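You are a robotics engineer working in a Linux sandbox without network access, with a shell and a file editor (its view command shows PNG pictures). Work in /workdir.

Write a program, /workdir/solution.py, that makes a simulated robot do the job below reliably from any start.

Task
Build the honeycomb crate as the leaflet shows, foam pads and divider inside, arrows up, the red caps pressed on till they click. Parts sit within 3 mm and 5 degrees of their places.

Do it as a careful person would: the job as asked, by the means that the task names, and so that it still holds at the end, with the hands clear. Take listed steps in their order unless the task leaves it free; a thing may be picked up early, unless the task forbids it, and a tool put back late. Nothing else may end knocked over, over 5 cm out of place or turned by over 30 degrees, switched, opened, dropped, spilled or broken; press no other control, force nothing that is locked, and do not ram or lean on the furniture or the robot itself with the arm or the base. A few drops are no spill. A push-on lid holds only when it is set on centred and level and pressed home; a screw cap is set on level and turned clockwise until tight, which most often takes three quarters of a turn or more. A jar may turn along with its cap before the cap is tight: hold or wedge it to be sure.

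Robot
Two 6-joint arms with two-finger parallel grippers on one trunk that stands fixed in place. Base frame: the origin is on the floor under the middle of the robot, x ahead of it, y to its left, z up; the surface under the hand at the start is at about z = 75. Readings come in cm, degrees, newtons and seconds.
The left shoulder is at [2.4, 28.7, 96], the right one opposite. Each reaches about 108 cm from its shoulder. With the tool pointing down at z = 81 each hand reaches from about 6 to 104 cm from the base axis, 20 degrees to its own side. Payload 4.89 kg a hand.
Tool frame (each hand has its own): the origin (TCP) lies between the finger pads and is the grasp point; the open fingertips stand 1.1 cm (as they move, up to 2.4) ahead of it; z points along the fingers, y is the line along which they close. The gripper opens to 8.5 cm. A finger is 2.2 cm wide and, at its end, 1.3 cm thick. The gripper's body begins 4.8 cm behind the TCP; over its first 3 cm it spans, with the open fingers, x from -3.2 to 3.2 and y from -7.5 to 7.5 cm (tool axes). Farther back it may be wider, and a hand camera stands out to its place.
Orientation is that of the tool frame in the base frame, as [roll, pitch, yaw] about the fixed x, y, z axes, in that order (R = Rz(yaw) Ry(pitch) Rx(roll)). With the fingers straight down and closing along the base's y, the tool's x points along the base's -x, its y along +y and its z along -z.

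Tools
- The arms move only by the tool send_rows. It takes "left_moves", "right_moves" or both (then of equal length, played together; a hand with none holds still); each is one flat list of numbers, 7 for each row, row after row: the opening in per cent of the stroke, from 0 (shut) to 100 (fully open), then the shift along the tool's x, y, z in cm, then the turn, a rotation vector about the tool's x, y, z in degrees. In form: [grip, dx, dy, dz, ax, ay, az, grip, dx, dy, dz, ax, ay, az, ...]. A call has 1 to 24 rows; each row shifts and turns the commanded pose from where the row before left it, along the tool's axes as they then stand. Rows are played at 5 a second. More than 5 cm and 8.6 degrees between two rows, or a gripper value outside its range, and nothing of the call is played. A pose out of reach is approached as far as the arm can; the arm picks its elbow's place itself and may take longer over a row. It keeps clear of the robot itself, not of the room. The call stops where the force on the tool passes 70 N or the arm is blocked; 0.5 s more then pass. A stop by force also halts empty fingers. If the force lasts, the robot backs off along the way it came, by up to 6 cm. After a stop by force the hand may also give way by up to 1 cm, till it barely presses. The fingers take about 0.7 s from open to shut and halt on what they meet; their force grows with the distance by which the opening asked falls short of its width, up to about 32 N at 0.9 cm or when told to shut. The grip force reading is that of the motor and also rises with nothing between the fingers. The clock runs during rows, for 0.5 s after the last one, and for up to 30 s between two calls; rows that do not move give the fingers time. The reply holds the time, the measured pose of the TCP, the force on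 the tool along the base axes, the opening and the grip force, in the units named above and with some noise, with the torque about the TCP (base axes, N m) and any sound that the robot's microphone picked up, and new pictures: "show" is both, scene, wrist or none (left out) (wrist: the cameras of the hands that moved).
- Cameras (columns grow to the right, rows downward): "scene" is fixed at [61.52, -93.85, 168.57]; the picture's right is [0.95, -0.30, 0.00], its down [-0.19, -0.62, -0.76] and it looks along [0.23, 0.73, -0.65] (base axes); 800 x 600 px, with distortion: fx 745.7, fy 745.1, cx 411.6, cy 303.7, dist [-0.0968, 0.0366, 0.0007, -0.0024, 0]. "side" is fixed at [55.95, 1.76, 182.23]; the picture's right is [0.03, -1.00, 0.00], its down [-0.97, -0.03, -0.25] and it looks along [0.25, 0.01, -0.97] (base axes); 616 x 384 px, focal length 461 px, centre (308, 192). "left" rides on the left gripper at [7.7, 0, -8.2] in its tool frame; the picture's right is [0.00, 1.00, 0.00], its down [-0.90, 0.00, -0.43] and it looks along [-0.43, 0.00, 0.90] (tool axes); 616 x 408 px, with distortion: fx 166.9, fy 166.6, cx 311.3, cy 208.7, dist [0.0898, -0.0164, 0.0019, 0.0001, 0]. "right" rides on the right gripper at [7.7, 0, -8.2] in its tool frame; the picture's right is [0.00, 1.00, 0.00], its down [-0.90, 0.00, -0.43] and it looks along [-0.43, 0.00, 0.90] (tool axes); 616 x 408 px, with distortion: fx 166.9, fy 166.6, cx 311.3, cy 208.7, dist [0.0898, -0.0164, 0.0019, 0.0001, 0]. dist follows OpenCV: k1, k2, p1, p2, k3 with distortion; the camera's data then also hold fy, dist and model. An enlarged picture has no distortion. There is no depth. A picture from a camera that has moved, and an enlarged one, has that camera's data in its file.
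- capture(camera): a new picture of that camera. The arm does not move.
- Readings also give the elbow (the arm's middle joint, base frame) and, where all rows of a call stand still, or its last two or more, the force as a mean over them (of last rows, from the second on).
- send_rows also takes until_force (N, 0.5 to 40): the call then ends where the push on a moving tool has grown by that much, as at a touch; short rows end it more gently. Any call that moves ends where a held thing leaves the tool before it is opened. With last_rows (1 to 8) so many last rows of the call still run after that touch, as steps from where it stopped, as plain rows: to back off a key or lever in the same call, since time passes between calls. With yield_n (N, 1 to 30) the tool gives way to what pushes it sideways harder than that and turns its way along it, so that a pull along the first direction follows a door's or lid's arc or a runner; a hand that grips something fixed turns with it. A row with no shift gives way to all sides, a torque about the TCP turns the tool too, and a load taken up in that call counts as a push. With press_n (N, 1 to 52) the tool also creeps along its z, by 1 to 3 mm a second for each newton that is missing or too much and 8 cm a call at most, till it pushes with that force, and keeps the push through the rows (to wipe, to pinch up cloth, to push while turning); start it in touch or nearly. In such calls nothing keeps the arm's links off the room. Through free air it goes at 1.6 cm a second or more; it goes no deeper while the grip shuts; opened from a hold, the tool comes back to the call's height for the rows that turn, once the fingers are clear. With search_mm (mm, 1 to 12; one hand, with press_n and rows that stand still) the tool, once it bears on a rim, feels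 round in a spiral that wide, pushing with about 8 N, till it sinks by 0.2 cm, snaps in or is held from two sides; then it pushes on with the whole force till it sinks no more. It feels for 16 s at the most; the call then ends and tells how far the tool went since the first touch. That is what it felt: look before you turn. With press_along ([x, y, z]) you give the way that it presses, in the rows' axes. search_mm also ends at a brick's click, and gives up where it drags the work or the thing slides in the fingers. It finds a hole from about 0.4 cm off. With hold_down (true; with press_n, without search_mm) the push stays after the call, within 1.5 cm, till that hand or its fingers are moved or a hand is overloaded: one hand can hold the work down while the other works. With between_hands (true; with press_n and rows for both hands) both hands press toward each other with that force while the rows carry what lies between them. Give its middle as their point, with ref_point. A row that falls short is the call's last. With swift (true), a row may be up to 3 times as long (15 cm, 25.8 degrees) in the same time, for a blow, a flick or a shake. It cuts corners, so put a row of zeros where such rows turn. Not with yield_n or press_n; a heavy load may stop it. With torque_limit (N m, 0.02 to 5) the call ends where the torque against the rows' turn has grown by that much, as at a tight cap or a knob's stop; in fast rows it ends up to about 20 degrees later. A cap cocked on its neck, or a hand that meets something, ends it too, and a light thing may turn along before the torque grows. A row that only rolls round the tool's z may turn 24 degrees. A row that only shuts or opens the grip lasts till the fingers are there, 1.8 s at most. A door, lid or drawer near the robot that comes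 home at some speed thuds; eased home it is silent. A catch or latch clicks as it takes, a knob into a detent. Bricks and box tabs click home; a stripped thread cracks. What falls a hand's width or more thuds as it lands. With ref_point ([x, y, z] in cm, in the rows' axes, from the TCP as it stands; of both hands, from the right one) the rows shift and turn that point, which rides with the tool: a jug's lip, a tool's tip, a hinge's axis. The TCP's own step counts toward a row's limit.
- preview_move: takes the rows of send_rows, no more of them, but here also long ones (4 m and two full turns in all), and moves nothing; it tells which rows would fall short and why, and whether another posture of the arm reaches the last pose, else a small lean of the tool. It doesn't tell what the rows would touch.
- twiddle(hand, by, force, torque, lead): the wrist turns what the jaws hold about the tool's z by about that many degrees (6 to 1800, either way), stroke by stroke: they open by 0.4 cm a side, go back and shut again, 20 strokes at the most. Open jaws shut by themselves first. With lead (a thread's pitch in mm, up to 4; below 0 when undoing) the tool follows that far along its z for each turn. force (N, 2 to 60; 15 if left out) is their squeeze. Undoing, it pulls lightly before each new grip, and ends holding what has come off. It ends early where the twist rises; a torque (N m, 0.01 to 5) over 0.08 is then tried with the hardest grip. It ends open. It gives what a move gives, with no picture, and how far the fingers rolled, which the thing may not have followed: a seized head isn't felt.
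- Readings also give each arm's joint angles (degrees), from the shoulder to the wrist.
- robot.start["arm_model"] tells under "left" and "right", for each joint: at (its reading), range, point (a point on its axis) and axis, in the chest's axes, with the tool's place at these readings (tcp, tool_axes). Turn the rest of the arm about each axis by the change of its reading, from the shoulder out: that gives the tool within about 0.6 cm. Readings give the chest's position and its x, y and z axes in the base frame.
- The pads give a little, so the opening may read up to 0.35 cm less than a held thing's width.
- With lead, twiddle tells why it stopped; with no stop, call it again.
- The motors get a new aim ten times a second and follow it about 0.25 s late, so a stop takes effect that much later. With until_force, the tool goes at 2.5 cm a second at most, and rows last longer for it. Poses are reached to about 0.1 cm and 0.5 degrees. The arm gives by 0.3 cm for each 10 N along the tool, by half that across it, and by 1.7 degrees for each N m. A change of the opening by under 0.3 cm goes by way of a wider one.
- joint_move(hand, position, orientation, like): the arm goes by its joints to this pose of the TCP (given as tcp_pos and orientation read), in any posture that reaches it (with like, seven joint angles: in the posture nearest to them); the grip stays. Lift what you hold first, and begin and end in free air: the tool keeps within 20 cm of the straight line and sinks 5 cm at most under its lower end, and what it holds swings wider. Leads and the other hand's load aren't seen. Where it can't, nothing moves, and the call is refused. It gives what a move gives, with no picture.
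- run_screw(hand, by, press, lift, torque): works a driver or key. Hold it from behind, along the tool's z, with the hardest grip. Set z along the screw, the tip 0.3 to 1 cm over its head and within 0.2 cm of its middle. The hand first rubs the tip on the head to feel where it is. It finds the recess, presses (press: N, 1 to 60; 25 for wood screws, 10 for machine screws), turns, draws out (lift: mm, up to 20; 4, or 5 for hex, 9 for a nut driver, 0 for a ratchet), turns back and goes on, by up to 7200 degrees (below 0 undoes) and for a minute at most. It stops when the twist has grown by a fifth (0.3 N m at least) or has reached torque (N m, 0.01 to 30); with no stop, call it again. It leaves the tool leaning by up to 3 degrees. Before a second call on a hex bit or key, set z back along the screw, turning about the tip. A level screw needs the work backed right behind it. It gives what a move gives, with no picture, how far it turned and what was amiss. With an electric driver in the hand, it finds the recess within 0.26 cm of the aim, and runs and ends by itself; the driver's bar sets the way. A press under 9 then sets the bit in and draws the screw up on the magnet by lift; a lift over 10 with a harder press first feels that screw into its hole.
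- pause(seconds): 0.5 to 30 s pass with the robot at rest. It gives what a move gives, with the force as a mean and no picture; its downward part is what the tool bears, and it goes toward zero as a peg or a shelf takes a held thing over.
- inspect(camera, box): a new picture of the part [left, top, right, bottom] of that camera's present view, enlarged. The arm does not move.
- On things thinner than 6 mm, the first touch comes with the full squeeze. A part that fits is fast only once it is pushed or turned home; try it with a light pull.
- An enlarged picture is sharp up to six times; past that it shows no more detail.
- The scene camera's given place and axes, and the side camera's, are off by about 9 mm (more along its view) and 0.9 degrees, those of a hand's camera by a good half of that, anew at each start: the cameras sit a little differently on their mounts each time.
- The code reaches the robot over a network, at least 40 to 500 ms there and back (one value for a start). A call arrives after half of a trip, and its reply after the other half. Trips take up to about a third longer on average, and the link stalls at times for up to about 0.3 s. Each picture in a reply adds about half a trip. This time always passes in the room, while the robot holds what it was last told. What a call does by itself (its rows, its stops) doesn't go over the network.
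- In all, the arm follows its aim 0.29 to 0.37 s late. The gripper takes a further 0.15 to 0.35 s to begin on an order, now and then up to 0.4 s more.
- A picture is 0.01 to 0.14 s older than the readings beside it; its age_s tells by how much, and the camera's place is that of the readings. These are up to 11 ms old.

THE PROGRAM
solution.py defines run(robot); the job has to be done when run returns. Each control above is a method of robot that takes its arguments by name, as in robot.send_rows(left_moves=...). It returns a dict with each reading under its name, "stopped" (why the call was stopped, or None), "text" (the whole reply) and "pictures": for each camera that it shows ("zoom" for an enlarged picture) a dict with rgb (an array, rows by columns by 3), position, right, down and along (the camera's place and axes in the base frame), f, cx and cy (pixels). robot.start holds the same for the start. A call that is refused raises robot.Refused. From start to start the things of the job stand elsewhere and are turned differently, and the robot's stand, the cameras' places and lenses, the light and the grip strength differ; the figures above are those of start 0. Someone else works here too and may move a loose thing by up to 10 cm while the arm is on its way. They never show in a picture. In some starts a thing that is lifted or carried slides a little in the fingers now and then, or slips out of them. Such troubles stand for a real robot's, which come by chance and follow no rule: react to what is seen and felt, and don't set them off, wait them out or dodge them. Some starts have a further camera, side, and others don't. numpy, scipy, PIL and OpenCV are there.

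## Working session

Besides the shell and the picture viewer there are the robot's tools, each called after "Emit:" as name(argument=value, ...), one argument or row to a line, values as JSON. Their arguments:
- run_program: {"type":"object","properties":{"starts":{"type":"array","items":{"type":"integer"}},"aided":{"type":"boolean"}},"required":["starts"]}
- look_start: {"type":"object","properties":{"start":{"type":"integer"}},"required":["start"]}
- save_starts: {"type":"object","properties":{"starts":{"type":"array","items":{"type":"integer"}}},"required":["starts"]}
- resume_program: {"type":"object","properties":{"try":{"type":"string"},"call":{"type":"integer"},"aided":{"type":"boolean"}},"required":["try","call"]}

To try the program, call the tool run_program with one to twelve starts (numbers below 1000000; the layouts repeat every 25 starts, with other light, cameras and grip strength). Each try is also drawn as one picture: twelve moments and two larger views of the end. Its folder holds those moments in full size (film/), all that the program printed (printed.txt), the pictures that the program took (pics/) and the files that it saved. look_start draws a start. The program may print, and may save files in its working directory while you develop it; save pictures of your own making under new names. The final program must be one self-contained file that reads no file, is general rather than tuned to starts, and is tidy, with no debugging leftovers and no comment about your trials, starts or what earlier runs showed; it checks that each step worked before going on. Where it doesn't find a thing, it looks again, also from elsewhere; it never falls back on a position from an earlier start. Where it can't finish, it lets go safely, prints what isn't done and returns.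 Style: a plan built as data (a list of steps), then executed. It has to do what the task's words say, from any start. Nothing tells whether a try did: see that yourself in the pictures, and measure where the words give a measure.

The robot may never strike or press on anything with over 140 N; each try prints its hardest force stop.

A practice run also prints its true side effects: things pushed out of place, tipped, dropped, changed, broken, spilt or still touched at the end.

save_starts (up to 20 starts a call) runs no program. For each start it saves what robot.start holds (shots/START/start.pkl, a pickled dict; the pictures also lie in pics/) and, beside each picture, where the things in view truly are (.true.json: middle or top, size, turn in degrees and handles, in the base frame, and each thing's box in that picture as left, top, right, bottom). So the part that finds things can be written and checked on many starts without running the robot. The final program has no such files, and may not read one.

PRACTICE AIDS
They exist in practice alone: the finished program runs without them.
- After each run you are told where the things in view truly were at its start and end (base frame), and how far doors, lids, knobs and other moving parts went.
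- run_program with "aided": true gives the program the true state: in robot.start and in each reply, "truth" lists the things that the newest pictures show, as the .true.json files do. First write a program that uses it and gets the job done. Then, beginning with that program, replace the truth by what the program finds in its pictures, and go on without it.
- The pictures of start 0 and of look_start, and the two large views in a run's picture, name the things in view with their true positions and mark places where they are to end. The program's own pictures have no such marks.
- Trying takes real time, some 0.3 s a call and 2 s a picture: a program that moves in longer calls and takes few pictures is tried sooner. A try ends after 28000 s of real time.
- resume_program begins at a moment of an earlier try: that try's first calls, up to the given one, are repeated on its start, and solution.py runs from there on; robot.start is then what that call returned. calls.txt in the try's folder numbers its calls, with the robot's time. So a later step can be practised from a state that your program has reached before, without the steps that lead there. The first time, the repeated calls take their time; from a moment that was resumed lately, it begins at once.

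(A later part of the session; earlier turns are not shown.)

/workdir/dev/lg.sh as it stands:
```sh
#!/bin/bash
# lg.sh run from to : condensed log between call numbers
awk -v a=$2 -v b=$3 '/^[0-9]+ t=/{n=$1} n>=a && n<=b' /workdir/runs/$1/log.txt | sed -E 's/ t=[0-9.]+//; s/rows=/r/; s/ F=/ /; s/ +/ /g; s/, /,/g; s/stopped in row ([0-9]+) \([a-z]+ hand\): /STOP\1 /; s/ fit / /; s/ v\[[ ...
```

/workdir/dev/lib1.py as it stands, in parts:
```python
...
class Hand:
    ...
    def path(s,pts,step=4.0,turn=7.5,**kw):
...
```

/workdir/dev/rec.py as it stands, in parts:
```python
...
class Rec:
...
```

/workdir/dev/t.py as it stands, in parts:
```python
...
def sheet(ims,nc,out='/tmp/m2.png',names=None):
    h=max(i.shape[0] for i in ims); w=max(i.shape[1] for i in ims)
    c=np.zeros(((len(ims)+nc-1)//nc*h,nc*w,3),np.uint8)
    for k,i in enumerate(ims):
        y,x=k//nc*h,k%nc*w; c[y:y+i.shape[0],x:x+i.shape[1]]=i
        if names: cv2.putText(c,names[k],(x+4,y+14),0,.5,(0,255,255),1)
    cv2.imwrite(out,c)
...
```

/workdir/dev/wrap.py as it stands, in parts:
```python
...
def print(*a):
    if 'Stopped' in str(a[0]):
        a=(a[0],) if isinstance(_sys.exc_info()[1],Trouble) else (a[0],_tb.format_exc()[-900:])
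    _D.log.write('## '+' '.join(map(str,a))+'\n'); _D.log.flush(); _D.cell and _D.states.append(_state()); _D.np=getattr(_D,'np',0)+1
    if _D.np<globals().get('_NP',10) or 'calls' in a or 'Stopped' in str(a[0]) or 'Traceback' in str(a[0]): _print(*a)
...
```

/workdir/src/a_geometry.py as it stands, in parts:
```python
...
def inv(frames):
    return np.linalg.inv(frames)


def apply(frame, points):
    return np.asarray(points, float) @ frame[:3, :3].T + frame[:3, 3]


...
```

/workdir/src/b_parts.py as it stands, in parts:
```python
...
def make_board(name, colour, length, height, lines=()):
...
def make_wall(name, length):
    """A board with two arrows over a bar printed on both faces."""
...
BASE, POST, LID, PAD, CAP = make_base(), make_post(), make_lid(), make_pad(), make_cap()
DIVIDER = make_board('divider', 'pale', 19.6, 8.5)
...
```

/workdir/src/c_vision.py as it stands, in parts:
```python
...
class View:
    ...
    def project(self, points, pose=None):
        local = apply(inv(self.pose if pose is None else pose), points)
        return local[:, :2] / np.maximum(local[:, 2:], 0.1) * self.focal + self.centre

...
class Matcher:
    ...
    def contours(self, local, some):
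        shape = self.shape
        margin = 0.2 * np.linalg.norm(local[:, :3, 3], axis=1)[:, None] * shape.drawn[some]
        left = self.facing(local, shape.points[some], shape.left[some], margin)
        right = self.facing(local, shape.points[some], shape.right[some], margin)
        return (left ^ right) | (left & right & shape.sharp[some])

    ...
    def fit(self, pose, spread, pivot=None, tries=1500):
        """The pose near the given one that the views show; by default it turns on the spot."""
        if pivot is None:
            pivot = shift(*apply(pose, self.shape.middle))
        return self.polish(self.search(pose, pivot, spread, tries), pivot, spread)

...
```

View /tmp/m2.png

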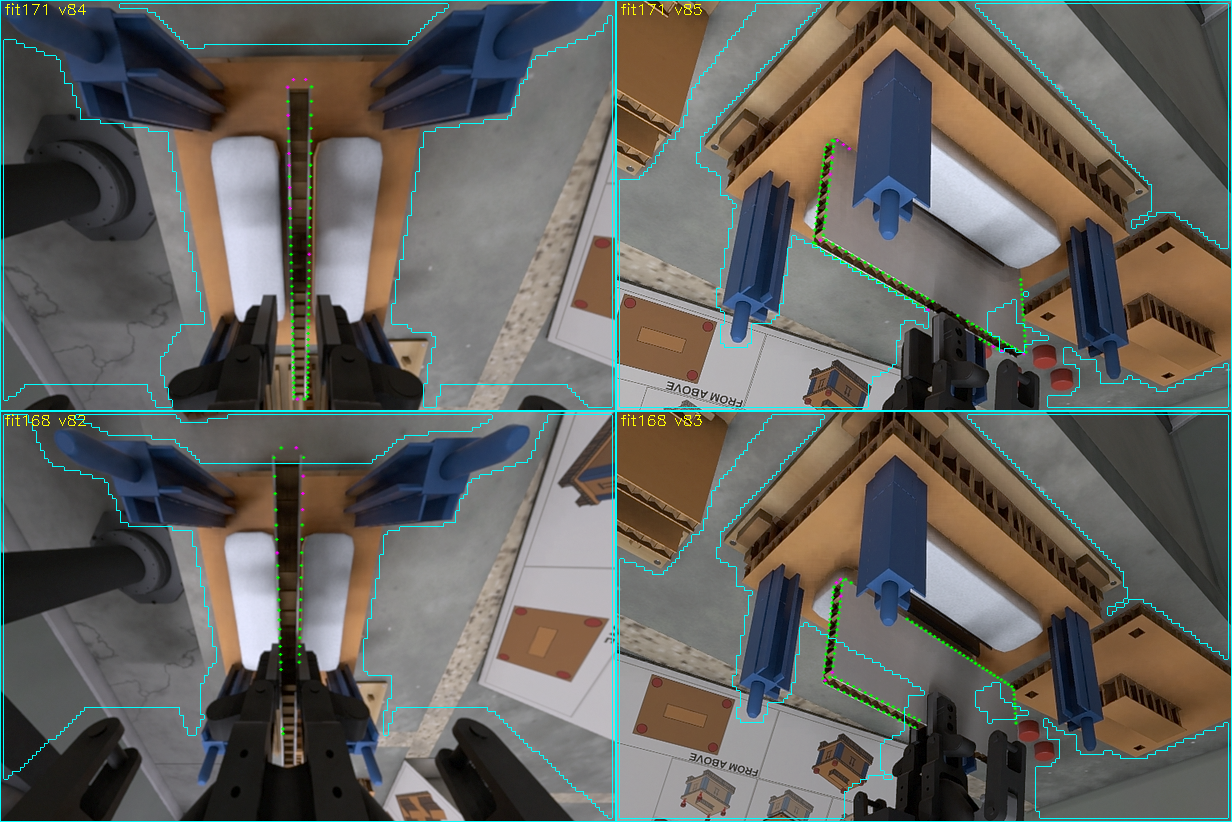

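```bash
cd /workdir; cat > /tmp/a.py <<'E'
exec(open('/workdir/dev/rec.py').read())
R=Rec('025_start32')
ims=[];names=[]
for k in (171,168,158):
    m,f=R.m(k)
    for i,v in enumerate(m.views):
        t=[t for t in v.truth if 'div' in t['name']]
        p=f['result'].copy()
        if t: p[:3,3]+=t[0]['centre']-apply(p,DIVIDER.middle)
        for cx,cz in ((9.8,8.5),(-9.8,8.5),(9.8,0),(-9.8,0)):
            q=v.project(apply(p,[(cx,0,cz)]))[0]
            if not(30<q[0]<586 and 30<q[1]<378) or (i==0 and (cz==0 or q[1]>200)): continue
            x0,y0=int(q[0])-30,int(q[1])-30
            im=cv2.resize((np.clip(v.rgb,0,1)**.6*255).astype(np.uint8)[y0:y0+60,x0:x0+60,::-1],None,fx=5,fy=5,interpolation=cv2.INTER_CUBIC)
            for c in v.project(apply(p,[(cx,.5,cz),(cx,-.5,cz)])): cv2.circle(im,tuple(int(a) for a in (c-(x0,y0)+.5)*5),2,(0,255,0),-1)
            ims.append(im); names.append(f'{k} v{i} {cx},{cz}')
sheet(ims[:12],4,names=names)
E
python3 /tmp/a.py
```

```text
(no output)
```

View /tmp/m2.png

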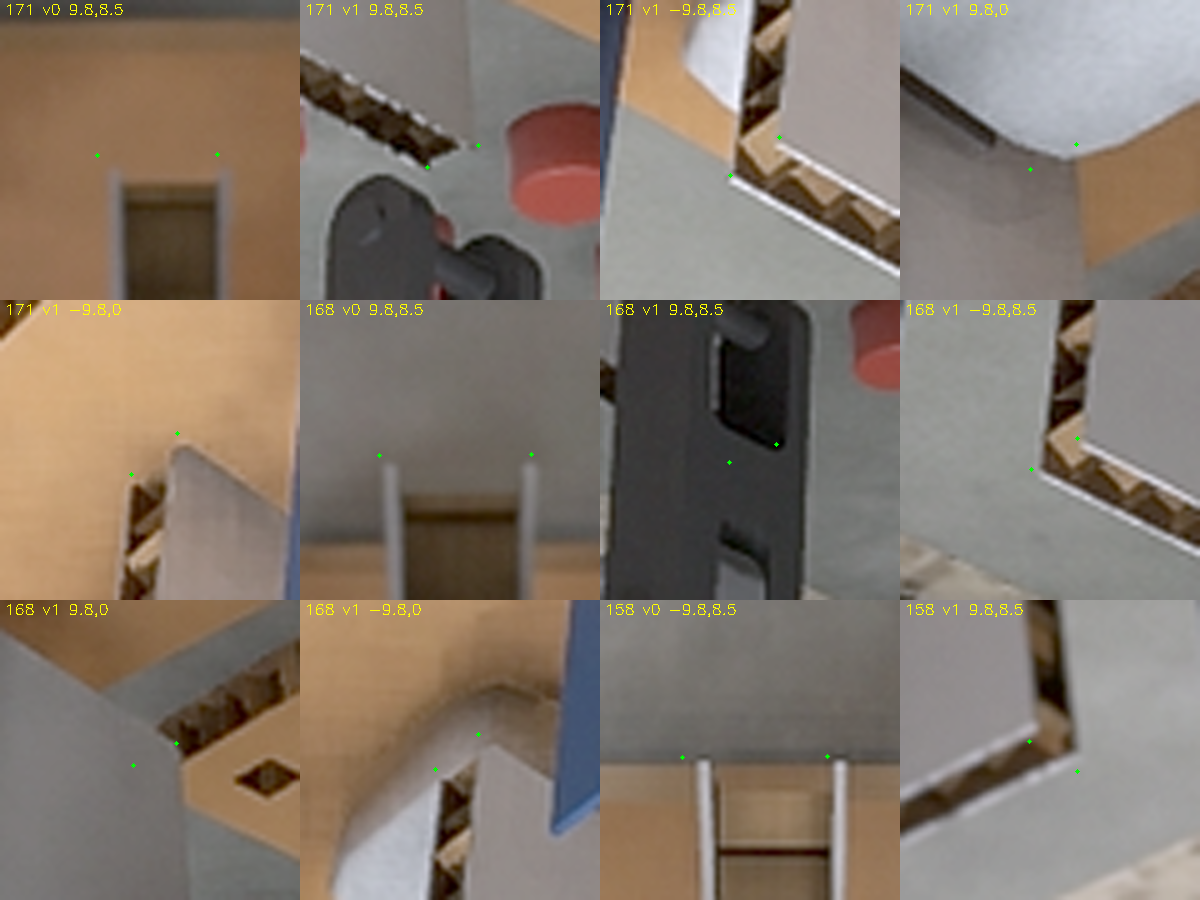

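```bash
cd /workdir; dev/lg.sh 025_start30 547 680 150 | grep -v " r1 6 \| r[0-9]* 10 " | awk '/fit/{l=$0; next} {if(l)print l; l=""; print}' | grep "fit\|w=2\.\|##" | cut -c1-125 | head -42; echo; dev/lg.sh 025_start35 581 596 150 | cut -c1-130
```

```text
 fit372 cap [67.9 -6.45 91.81 0.14 1.25 89.78] e=0.78 c=0.78 err [ 0. -0.03 0.01] tilt 1.3/0
 fit374 cap [ 87.55 28.56 76.89 179.17 -0.22 74.5 ] e=0.91 c=0.82 err [-0.04 0.06 0.09] tilt 179.1/180
 fit376 cap [ 83.8 29.69 76.89 179.17 -0.22 74.5 ] e=0.94 c=0.82 err [ 0.02 -0.01 0.09] tilt 179.1/180
 fit378 cap [ 80.15 30.67 76.89 179.17 -0.22 74.5 ] e=0.94 c=0.82 err [-0.04 0.07 0.09] tilt 179.1/180
 fit380 cap [ 80.18 30.58 76.89 179.17 -0.22 74.5 ] e=0.89 c=0.89 err [-0.01 -0.02 0.09] tilt 179.1/180
578 L r1 [81.3,30.28,78.04] [180.0,29.3,-15.5] w=2.59 [-0.7 0. -0.1] 
579 L r6 20 [81.33,30.26,81.02] [180.0,29.3,-15.5] w=2.59 [ 0.1 -0.3 -0.6] 
580 L r24 [75.95,32.17,92.1] [162.6,18.5,-142.5] w=2.59 [-0.5 -0.4 -0.2] 
581 L r24 [70.29,34.34,90.65] [171.2,-58.7,72.8] w=2.59 [-0.4 -0.3 -1. ] 
582 L r1 [70.03,34.45,90.56] [179.7,-60.1,60.2] w=2.59 [0.9 0.9 0. ] 
 fit382 cap [ 70.61 35.21 78.68 90.82 -0.5 149.56] e=0.91 c=0.91 err [ 0.06 -0.01 -0.23] tilt 90.8/90
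586 L r4 6 [69.98,34.21,78.07] [179.7,-60.1,60.2] w=2.59 [ 1. 0.6 -1.6] 
588 L r2 4 [69.91,34.27,77.63] [179.7,-60.1,60.2] w=2.59 [-0.2 -0.3 0.5] STOP2 the force on the tool changed by as much as wa
 fit385 cap [ 70.46 35.19 76.2 85.72 0.01 149.64] e=0.93 c=0.87 err [ 0.01 -0.04 -0.13] tilt 85.7/86
 fit387 cap [ 70.42 35.27 76.2 85.72 0.01 149.72] e=0.94 c=0.93 err [-0.03 0.05 -0.13] tilt 85.7/86
599 L r1 [70.84,35.94,77.75] [180.0,3.8,-120.2] w=2.75 [-0.4 0.5 0.1] 
600 L r6 20 [70.85,35.92,80.8] [-179.8,3.4,-120.2] w=2.75 [ 0.7 0.3 -0.4] 
601 L r3 [71.01,34.01,80.39] [179.9,-0.4,-120.2] w=2.75 [-0.6 0. 0.1] 
 fit389 cap [ 70.59 33.33 78.9 92.38 -0.1 150.24] e=0.95 c=0.95 err [ 0.04 0.11 -0.24] tilt 92.4/91
604 L r5 6 [71.04,34.09,78.33] [179.9,-0.5,-120.2] w=2.75 [ 0.2 -0.5 -0.3] 
607 L r2 4 [71.08,34.07,77.71] [179.9,-0.5,-120.2] w=2.75 [ 0.7 -0.2 1. ] STOP2 the force on the tool changed by as much as w
 fit392 cap [ 70.5 33.28 76.16 85.93 0.09 150.6 ] e=0.92 c=0.97 err [ 0.04 0.16 -0.18] tilt 85.9/86
 fit394 cap [ 70.5 33.23 76.16 85.92 1.46 150.44] e=0.94 c=0.87 err [ 0.04 0.11 -0.18] tilt 85.9/86
617 L r1 [70.89,33.99,77.79] [-178.4,4.2,-119.3] w=2.75 [0.1 0.6 0.9] 
618 L r6 20 [70.87,33.99,80.85] [-178.4,4.2,-119.3] w=2.75 [-0.4 0.5 1.1] 
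619 L r3 [71.01,33.12,80.45] [-179.9,0.3,-119.9] w=2.75 [0.3 0.1 1. ] 
 fit396 cap [ 70.57 32.36 78.91 91.62 0.08 150.95] e=0.87 c=0.95 err [ 0. 0.14 -0.22] tilt 91.6/90
622 L r5 6 [71.08,33.11,78.33] [-179.8,0.3,-119.9] w=2.75 [0.5 0.9 0.8] 
624 L r2 4 [71.08,33.09,77.75] [-179.8,0.3,-119.9] w=2.75 [0.3 0.1 1. ] STOP2 the force on the tool changed by as much as was
 fit399 cap [ 70.42 32.24 76.17 86.01 -1.73 151.12] e=0.94 c=0.95 err [-0.04 0.12 -0.16] tilt 86.0/86
 fit401 cap [ 70.46 32.23 76.17 86.01 -1.77 150.84] e=0.94 c=0.87 err [-0. 0.11 -0.16] tilt 86.0/86
633 L r1 [70.88,32.94,77.74] [178.2,3.8,-119.3] w=2.77 [-0.6 -0.5 0.8] 
634 L r6 20 [70.85,32.97,80.79] [178.2,3.8,-119.3] w=2.77 [ 0.5 0.2 -0.4] 
635 L r3 [71.1,34.05,80.46] [-180.0,-0.3,-119.9] w=2.77 [ 0. -0.5 -0.2] 
 fit403 cap [ 70.63 33.29 78.98 91.79 -0.01 150.28] e=0.92 c=0.93 err [ 0.08 0.07 -0.15] tilt 91.8/90
638 L r5 6 [71.03,34.08,78.17] [179.9,-0.3,-119.8] w=2.77 [0.1 0.6 0. ] 
640 L r2 4 [71.07,34.08,77.73] [-180.0,-0.3,-119.8] w=2.77 [0.4 0.4 0. ] STOP2 the force on the tool changed by as much as wa
 fit406 cap [ 70.47 33.13 76.21 85.98 3.43 150.48] e=0.94 c=0.95 err [ 0.01 0.01 -0.13] tilt 86.0/86
 fit408 cap [ 70.43 33.05 76.37 90. 0. 150.83] e=0.77 c=0.73 err [-0.03 -0.07 -0.03] tilt 90.0/86
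649 L r1 [70.84,33.87,77.88] [179.9,0.2,-119.3] w=2.77 [-0.1 0. -0.4] 
650 L r6 20 [70.86,33.86,80.9] [179.9,0.2,-119.3] w=2.77 [0.3 0.2 0.2] 
651 L r3 [70.99,35.1,80.34] [179.8,0.2,-120.2] w=2.77 [ 0.5 -0.2 0. ] 

581 L r21 [89.18,17.69,98.34] [-178.8,-10.4,-73.8] w=0.02 [-0.1 0.4 -1.7] STOP14 the held thing left the tool; the commanded pose 
## #581 L [89.18,17.69,98.34] [-0.1 0.4 -1.7] STOP14 the held thing left the tool; the comma ['heard: thud']
## the cap slipped out of the fingers; trying again
582 L r19 [85.61,17.46,107.09] [179.9,12.2,-179.9] w=8.53 [ 0. 0. -0.5] 
584 L r11 [84.46,25.77,105.75] [179.4,23.9,119.8] w=8.53 [0. 0.4 0.3] 
586 L r6 [86.39,19.84,107.13] [179.8,12.0,140.1] w=8.53 [ 0.2 -0.4 0.9] 
588 L r5 [87.54,20.61,106.91] [179.6,12.1,120.1] w=8.53 [-0.5 0.6 0.5] 
 fit370 cap [ 90.53 18.11 96.76 0.29 -27.9 -11.17] e=0.40 c=0.01 err [7.82 3.59 4.85] tilt 27.9/0
 fit371 cap [ 81.67 -5.83 92.33 -31.16 4.73 64.6 ] e=0.00 c=0.00 err [13.38 0.93 0.39] tilt 31.5/0
 fit372 discover cap [ 96.61 31.89 76.36 85.15 -31.28 -45.6 ] e=0.93 c=0.89 err [-0.06 -0.01 0.02] tilt 85.9/86
 fit373 discover cap [ 96.68 31.93 76.33 72.91 75.6 -64.87] e=0.93 c=0.87 err [ 0.01 0.03 -0.01] tilt 85.8/86
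 fit374 discover cap [96.08 31.36 75.06 0. 0. 0. ] e=0.59 c=0.77 err [ 0.08 0.06 -0.44] tilt 0.0/86
 fit375 discover cap [96.21 31.58 75.06 0. 0. 0. ] e=0.59 c=0.77 err [ 0.21 0.28 -0.44] tilt 0.0/86
## there is no place to look from; trying again
591 L r11 [85.66,17.48,106.98] [179.9,12.1,180.0] w=8.53 [ 1. 0.8 -0.3] 
593 L r8 [81.76,23.69,105.6] [179.6,24.3,140.0] w=8.53 [ 0.7 -1. -0.8] 
595 L r6 [85.73,18.62,107.12] [179.9,12.1,160.2] w=8.53 [1. 0.1 0.2] 
 fit376 cap [89.82 18.18 96.49 33.65 19.35 36.63] e=0.44 c=0.03 err [8.02 3.33 4.5 ] tilt 38.2/0
 fit377 cap [82.28 -6.77 91.94 3.63 1.43 89.4 ] e=0.00 c=0.00 err [14.43 -0.25 0.14] tilt 3.9/0
 fit378 discover cap [ 96.61 31.9 76.36 -81.67 73.09 141.12] e=0.94 c=0.91 err [-0.04 -0.01 -0. ] tilt 87.6/86
 fit379 discover cap [ 96.61 31.91 76.35 -86.36 -49.72 130.97] e=0.93 c=0.91 err [-0.04 -0.01 -0.02] tilt 87.7/86
 fit380 discover cap [96.23 31.58 75.06 0. 0. 0. ] e=0.66 c=0.83 err [ 0.23 0.28 -0.44] tilt 0.0/86
 fit381 discover cap [96.23 31.58 75.06 0. 0. 0. ] e=0.66 c=0.83 err [ 0.23 0.28 -0.44] tilt 0.0/86
## there is no place to look from; trying again
```

```bash
cd /workdir; dev/lg.sh 025_start29 328 366 150 | grep -v " r1 6 " | grep "long wall\|w=1\.\|w=0\.\|##" | cut -c1-125 | head -24; echo; dev/lg.sh 025_start30 282 312 150 | grep -v " r1 6 " | grep "fit.*post\|w=3\.\|w=0\.\|##" | cut -c1-125 | head -12; echo; for r in 025_start27:178 024_start8:73; do dev/lg.sh ${r%:*} $((${r#*:}-2)) $((${r#*:}+12)) 130 | grep "w=[0-4]\.\|discover\|##" | head -5; done
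```

```text
330 R r1 [76.24,-24.36,85.32] [-179.8,-0.2,-89.6] w=1.0 [0.4 0.3 0.7] 
331 R r6 20 [76.21,-24.39,88.38] [-179.7,-0.2,-89.6] w=1.0 [-0.4 -0.3 -0.4] 
332 R r17 [76.09,-24.3,103.23] [-179.6,-0.1,-89.6] w=0.0 [ 0.4 0.1 -0.8] STOP8 the held thing L the tool; the commanded pose 
## #332 R [76.09,-24.3,103.23] [ 0.4 0.1 -0.8] STOP8 the held thing L the tool; the comma []
## the long wall slipped out of the fingers; trying again
 fit201 long wall [ 75.37 -23.26 92.91 -2.69 -4.9 90.01] e=0.46 c=0.57 err [-1.16 0.81 17.06] tilt 5.6/0
 fit202 long wall [66.4 4.25 81.89 5.37 1.09 90.12] e=0.77 c=0.86 err [-15.43 0.15 1.54] tilt 5.5/0
 fit203 discover long wall [ 76.33 -24.51 75.53 -0.09 0.09 90.22] e=0.95 c=0.98 err [ 0.02 -0.01 -0.29] tilt 0.1/0
 fit204 discover long wall [ 76.31 -24.5 75.46 0.04 -0.03 90.23] e=0.95 c=0.98 err [ 0.02 -0.01 -0.36] tilt 0.1/0
 fit205 discover long wall [ 76.3 -24.51 75.76 0. 0. 90.21] e=0.93 c=0.97 err [-0. -0.01 -0.06] tilt 0.0/0
 fit206 discover long wall [ 76.29 -24.51 75.76 0. 0. 90.14] e=0.93 c=0.97 err [-0.01 -0.01 -0.06] tilt 0.0/0
 fit207 long wall [ 76.37 -24.54 75.53 -0.09 0.09 90.24] e=0.95 c=0.93 err [ 0.06 -0.03 -0.29] tilt 0.1/0
 fit208 long wall [ 76.39 -24.38 75.33 -0.2 -0.79 90.18] e=0.94 c=0.96 err [ 0.07 0.05 -0.49] tilt 0.8/0
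 fit209 long wall [ 76.37 -24.54 75.53 -0.09 0.09 90.24] e=0.95 c=0.93 err [ 0.06 -0.03 -0.29] tilt 0.1/0
 fit232 long wall [82.24 4.14 80.26 0. 0. 89.95] e=0.96 c=0.93 err [-0.06 -0.06 -0.06] tilt 0.0/0
 fit233 long wall [82.27 4.16 80.12 0.39 -0.45 89.75] e=0.99 c=0.95 err [ 0.01 -0.08 -0.21] tilt 0.6/0
 fit234 long wall [82.27 4.16 80.12 0.39 -0.46 89.75] e=0.99 c=0.95 err [ 0.01 -0.08 -0.21] tilt 0.6/0
357 R r13 [76.42,-24.63,90.26] [-179.8,-0.2,-90.0] w=1.99 [-0.3 -0.1 -0.1] 
 fit235 long wall [ 76.27 -24.33 75.53 -0.09 0.09 90.59] e=0.79 c=0.78 err [-0.04 0.18 -0.29] tilt 0.1/0
 fit236 long wall [ 76.27 -24.45 75.53 -0.09 0.09 90.57] e=0.84 c=0.78 err [-0.04 0.06 -0.29] tilt 0.1/0
 fit237 long wall [ 76.27 -24.33 75.53 -0.09 0.09 90.59] e=0.79 c=0.78 err [-0.04 0.18 -0.29] tilt 0.1/0
360 R r10 6 [76.31,-24.39,85.35] [-179.7,-0.2,-89.6] w=1.99 [-0.2 -0.4 -0.7] 
362 R r1 [76.24,-24.32,85.1] [-179.7,-0.2,-89.6] w=0.99 [0.6 0. 0.5] 
363 R r6 20 [76.26,-24.31,88.15] [-179.7,-0.2,-89.6] w=0.99 [-0.2 0.1 -0.7] 

282 R r1 [90.5,-15.51,84.53] [179.8,0.1,-89.5] w=3.06 [0.2 0.6 0.1] 
283 R r6 20 [90.52,-15.5,87.44] [179.8,0.1,-89.5] w=3.06 [ 0.6 0.4 -0.2] 
284 R r24 [89.39,-14.57,93.63] [179.7,0.2,-107.4] w=0.0 [-0.3 -0.2 -1. ] STOP9 the held thing L the tool; the commanded pose 
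## #284 R [89.39,-14.57,93.63] [-0.3 -0.2 -1. ] STOP9 the held thing L the tool; the comma []
## the post slipped out of the fingers; trying again
 fit167 post [ 89.48 -12.85 84.37 8.28 11.28 -94.13] e=0.23 c=0.50 err [-1.92 -0.9 8.2 ] tilt 14.0/22
 fit168 post [ 83.18 -6.17 81.41 -10.4 -9.54 93.38] e=0.24 c=0.08 err [-9.38 6.96 5.26] tilt 14.1/22
 fit169 discover post [ 90.12 -15.56 76.2 -1.93 -21.76 -90.03] e=0.86 c=0.90 err [-0.02 -0.03 -0.02] tilt 21.8/22
 fit170 discover post [ 90.11 -15.57 76.2 -2.1 -21.79 -89.68] e=0.86 c=0.89 err [-0.02 -0.03 -0.02] tilt 21.9/22
 fit171 discover post [ 90.41 -13.34 75.78 0. 0. -88.48] e=0.48 c=0.81 err [ 0.07 -0.18 -0.17] tilt 0.0/22
 fit172 post [ 90.12 -15.54 76.2 -1.93 -21.76 -89.89] e=0.89 c=0.97 err [-0.02 -0.01 -0.02] tilt 21.8/22
 fit173 post [ 90.08 -15.54 76.26 -2.39 -21.69 -88.96] e=0.89 c=0.97 err [-0.04 0. 0.03] tilt 21.8/22

178 L r5 6 [94.91,29.18,80.32] [179.8,20.3,119.7] w=0.02 [-0.1 -0.5 0.3] STOP1 the held thing left the tool; the commanded pose is
## the cap slipped out of the fingers; trying again
 fit100 discover cap [95.36 26.89 76.26 86.24 41.52 -5.73] e=0.93 c=0.82 err [ 0.01 0.09 -0.1 ] tilt 87.2/86
 fit101 discover cap [ 95.37 26.83 76.26 -83.59 65.78 -177.55] e=0.93 c=0.85 err [ 0.01 0.03 -0.1 ] tilt 87.4/86
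 fit102 discover cap [95.36 25.98 74.99 0. 0. 0. ] e=0.72 c=0.56 err [ 0.06 0.08 -0.51] tilt 0.0/86
71 L r1 [88.92,30.37,78.32] [-179.9,-0.1,88.5] w=4.82 [0.5 0.2 1.3] 
72 L r6 20 [88.92,30.42,81.42] [-179.9,0.0,88.6] w=4.82 [ 0.5 -0.5 0.1] 
73 L r14 [82.26,12.14,90.05] [-179.6,0.0,89.7] w=1.5 [-0.4 0.7 -0.9] STOP13 the held thing left the tool; the commanded pose is no
## #73 L [82.26,12.14,90.05] [-0.4 0.7 -0.9] STOP13 the held thing left the tool; the comma []
## the pad slipped out of the fingers; trying again
```

```bash
cd /workdir; sed -n 40,70p dev/t.py; cat > /tmp/a.py <<'E'
exec(open('/workdir/dev/rec.py').read())
import copy
def variant(sh,L,H,cross,inset=0):
    s=make_board(sh.name,'pale',L,H) if sh is DIVIDER else make_wall(sh.name,L)
    if not cross:
        k=np.abs(s.along[:,1])<.5
        for a in ('points','along','left','right','sharp','drawn'): setattr(s,a,getattr(s,a)[k])
    return s
V={sh.name:[sh,variant(sh,sh.size[0],sh.size[2],0),variant(sh,sh.size[0]-.1,sh.size[2],0),variant(sh,sh.size[0]-.1,sh.size[2]-.1,0)] for sh in (DIVIDER,)}
out={}
for run in sorted(glob.glob('/workdir/runs/025*')):
    R=Rec(os.path.basename(run)); seen=set()
    for k,f in enumerate(R.r['fits']):
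        if f['shape'] in V and f['kind']=='fit' and len(f['views']) in(2,3) and f['edges']>.8 and tuple(f['views']) not in seen and f['result'][1,3]>-5 and f['call']<345:
            seen.add(tuple(f['views'])); m,f=R.m(k)
            t=[t for v in m.views for t in v.truth if t['name']=='white divider']
            if not t: continue
            row=[]
            for s in V[f['shape']]:
                m.shape=s; g=m.fit(f['result'],(.6,.6,.6,3,3,3),tries=600)
                row.append([*(apply(g.pose,s.middle)-t[0]['centre']),g.edges])
            out.setdefault(len(m.views),[]).append(row)
for n,r in out.items():
    r=np.array(r); print(n,len(r)); print(np.c_[r.mean(0),r.std(0),np.abs(r).max(0)[:,:3]].round(2))
E
time python3 /tmp/a.py
```

```text
        for h in sh.hulls:
            for a,b,*_ in Shape.edges_of(h):
                ia=off+np.argmin(np.linalg.norm(h.points-a,axis=1)); ib=off+np.argmin(np.linalg.norm(h.points-b,axis=1)); E.append((ia,ib))
            off+=len(h.points)
        E=np.array(E); A,B=V0[E[:,0]],V0[E[:,1]]
        for views,pose in sets:
            m=Matcher(sh,views)
            for v,(p,e,n,c) in zip(views,m.all_matches(pose,reach)):
                t=(((p[:,None]-A)*(B-A)).sum(2)/((B-A)**2).sum(1)).clip(0,1)
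                k=np.linalg.norm(A+t[...,None]*(B-A)-p[:,None],axis=2).argmin(1)
                data.append((v,pose,E[k],t[np.arange(len(p)),k][:,None],e,n))
        def res(y):
            V=np.concatenate([h.points for h in make(y).hulls])
            return np.concatenate([((v.project(apply(pose,V[k[:,0]]*(1-t)+V[k[:,1]]*t))-e)*n).sum(1) for v,pose,k,t,e,n in data]+[(y-x0)*prior])
        r=least_squares(res,x,loss='cauchy',f_scale=reach/3,diff_step=1e-4,max_nfev=10); x=r.x
        print(x,len(r.fun),np.median(np.abs(r.fun)).round(2))
    return x
cams={h:Camera(e) for h,e in pickle.load(open('/workdir/dev/cams0.pkl','rb')).items()}
def L(n,run='007'):
    f=f'runs/{run}_start0/{n}.pkl'
    d=pickle.load(open(f,'rb')); pos=np.array(d['pic']['position'])
    h=min(('left','right'),key=lambda h:np.linalg.norm(np.array(d['state'][h+'_tcp_pos'])-pos))
    return load(f,h,cams[h])
def wire(v,boxes,im=None,sc=1,col=(0,255,255)):
    if im is None:
        im=(np.clip(v.rgb,0,1)**.5*255).astype(np.uint8)[:,:,::-1].copy(); im=cv2.resize(im,None,fx=sc,fy=sc,interpolation=cv2.INTER_CUBIC)
    for c in boxes.corners():
        loc=apply(inv(v.pose),c); q=(v.project(c)+.5)*sc-.5
        for i in range(8):
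            for b in (1,2,4):
                if not i&b and min(loc[i,2],loc[i|b,2])>.5: cv2.line(im,tuple(int(x) for x in q[i]),tuple(int(x) for x in q[i|b]),col,1,cv2.LINE_AA)
2 21
[[ 0.01  0.01 -0.03  0.89  0.09  0.09  0.12  0.03  0.21  0.18  0.32]
 [ 0.02 -0.   -0.05  0.9   0.1   0.09  0.13  0.03  0.21  0.18  0.32]
 [-0.03  0.04 -0.04  0.89  0.1   0.08  0.16  0.04  0.21  0.23  0.32]
 [-0.01  0.03 -0.    0.9   0.1   0.07  0.13  0.03  0.22  0.14  0.26]]
3 7
[[ 0.06 -0.03 -0.01  0.9   0.04  0.03  0.06  0.03  0.13  0.07  0.11]
 [ 0.06 -0.02 -0.01  0.91  0.04  0.03  0.14  0.04  0.13  0.06  0.28]
 [ 0.02 -0.05 -0.28  0.92  0.04  0.04  0.47  0.03  0.08  0.09  1.31]
 [ 0.05 -0.03 -0.12  0.92  0.05  0.03  0.2   0.03  0.13  0.08  0.48]]
real	0m14.252s
user	0m13.645s
sys	0m0.503s
```

```bash
cd /workdir; cat > /tmp/a.py <<'E'
exec(open('/workdir/dev/rec.py').read())
R=Rec('025_start30'); ims=[];names=[]
for k in (112,382,385,389,115,372):
    m,f=R.m(k)
    for i,v in enumerate(m.views[:2]):
        c=apply(f['result'],CAP.middle); q=v.project([c])[0]; r=int(2.6*v.focal/apply(inv(v.pose),c)[2])
        im=(np.clip(v.rgb,0,1)**.7*255).astype(np.uint8)[:,:,::-1]; im=cv2.copyMakeBorder(im,200,200,200,200,0)
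        x0,y0=int(q[0])-r+200,int(q[1])-r+200; s=300/(2*r)
        im=cv2.resize(im[y0:y0+2*r,x0:x0+2*r],(300,300),interpolation=cv2.INTER_CUBIC)
        local=(inv(v.pose)@f['result'])[None].astype(np.float32); seen=m.contours(local,...)[0]
        for p in v.project(apply(f['result'],CAP.points[seen])): cv2.circle(im,tuple(int(a) for a in (p+200-(x0,y0)+.5)*s),1,(0,255,0),-1)
        ims.append(im); names.append(f'{k} {i}')
sheet(ims,4,names=names)
E
python3 /tmp/a.py
```

```text
(no output)
```

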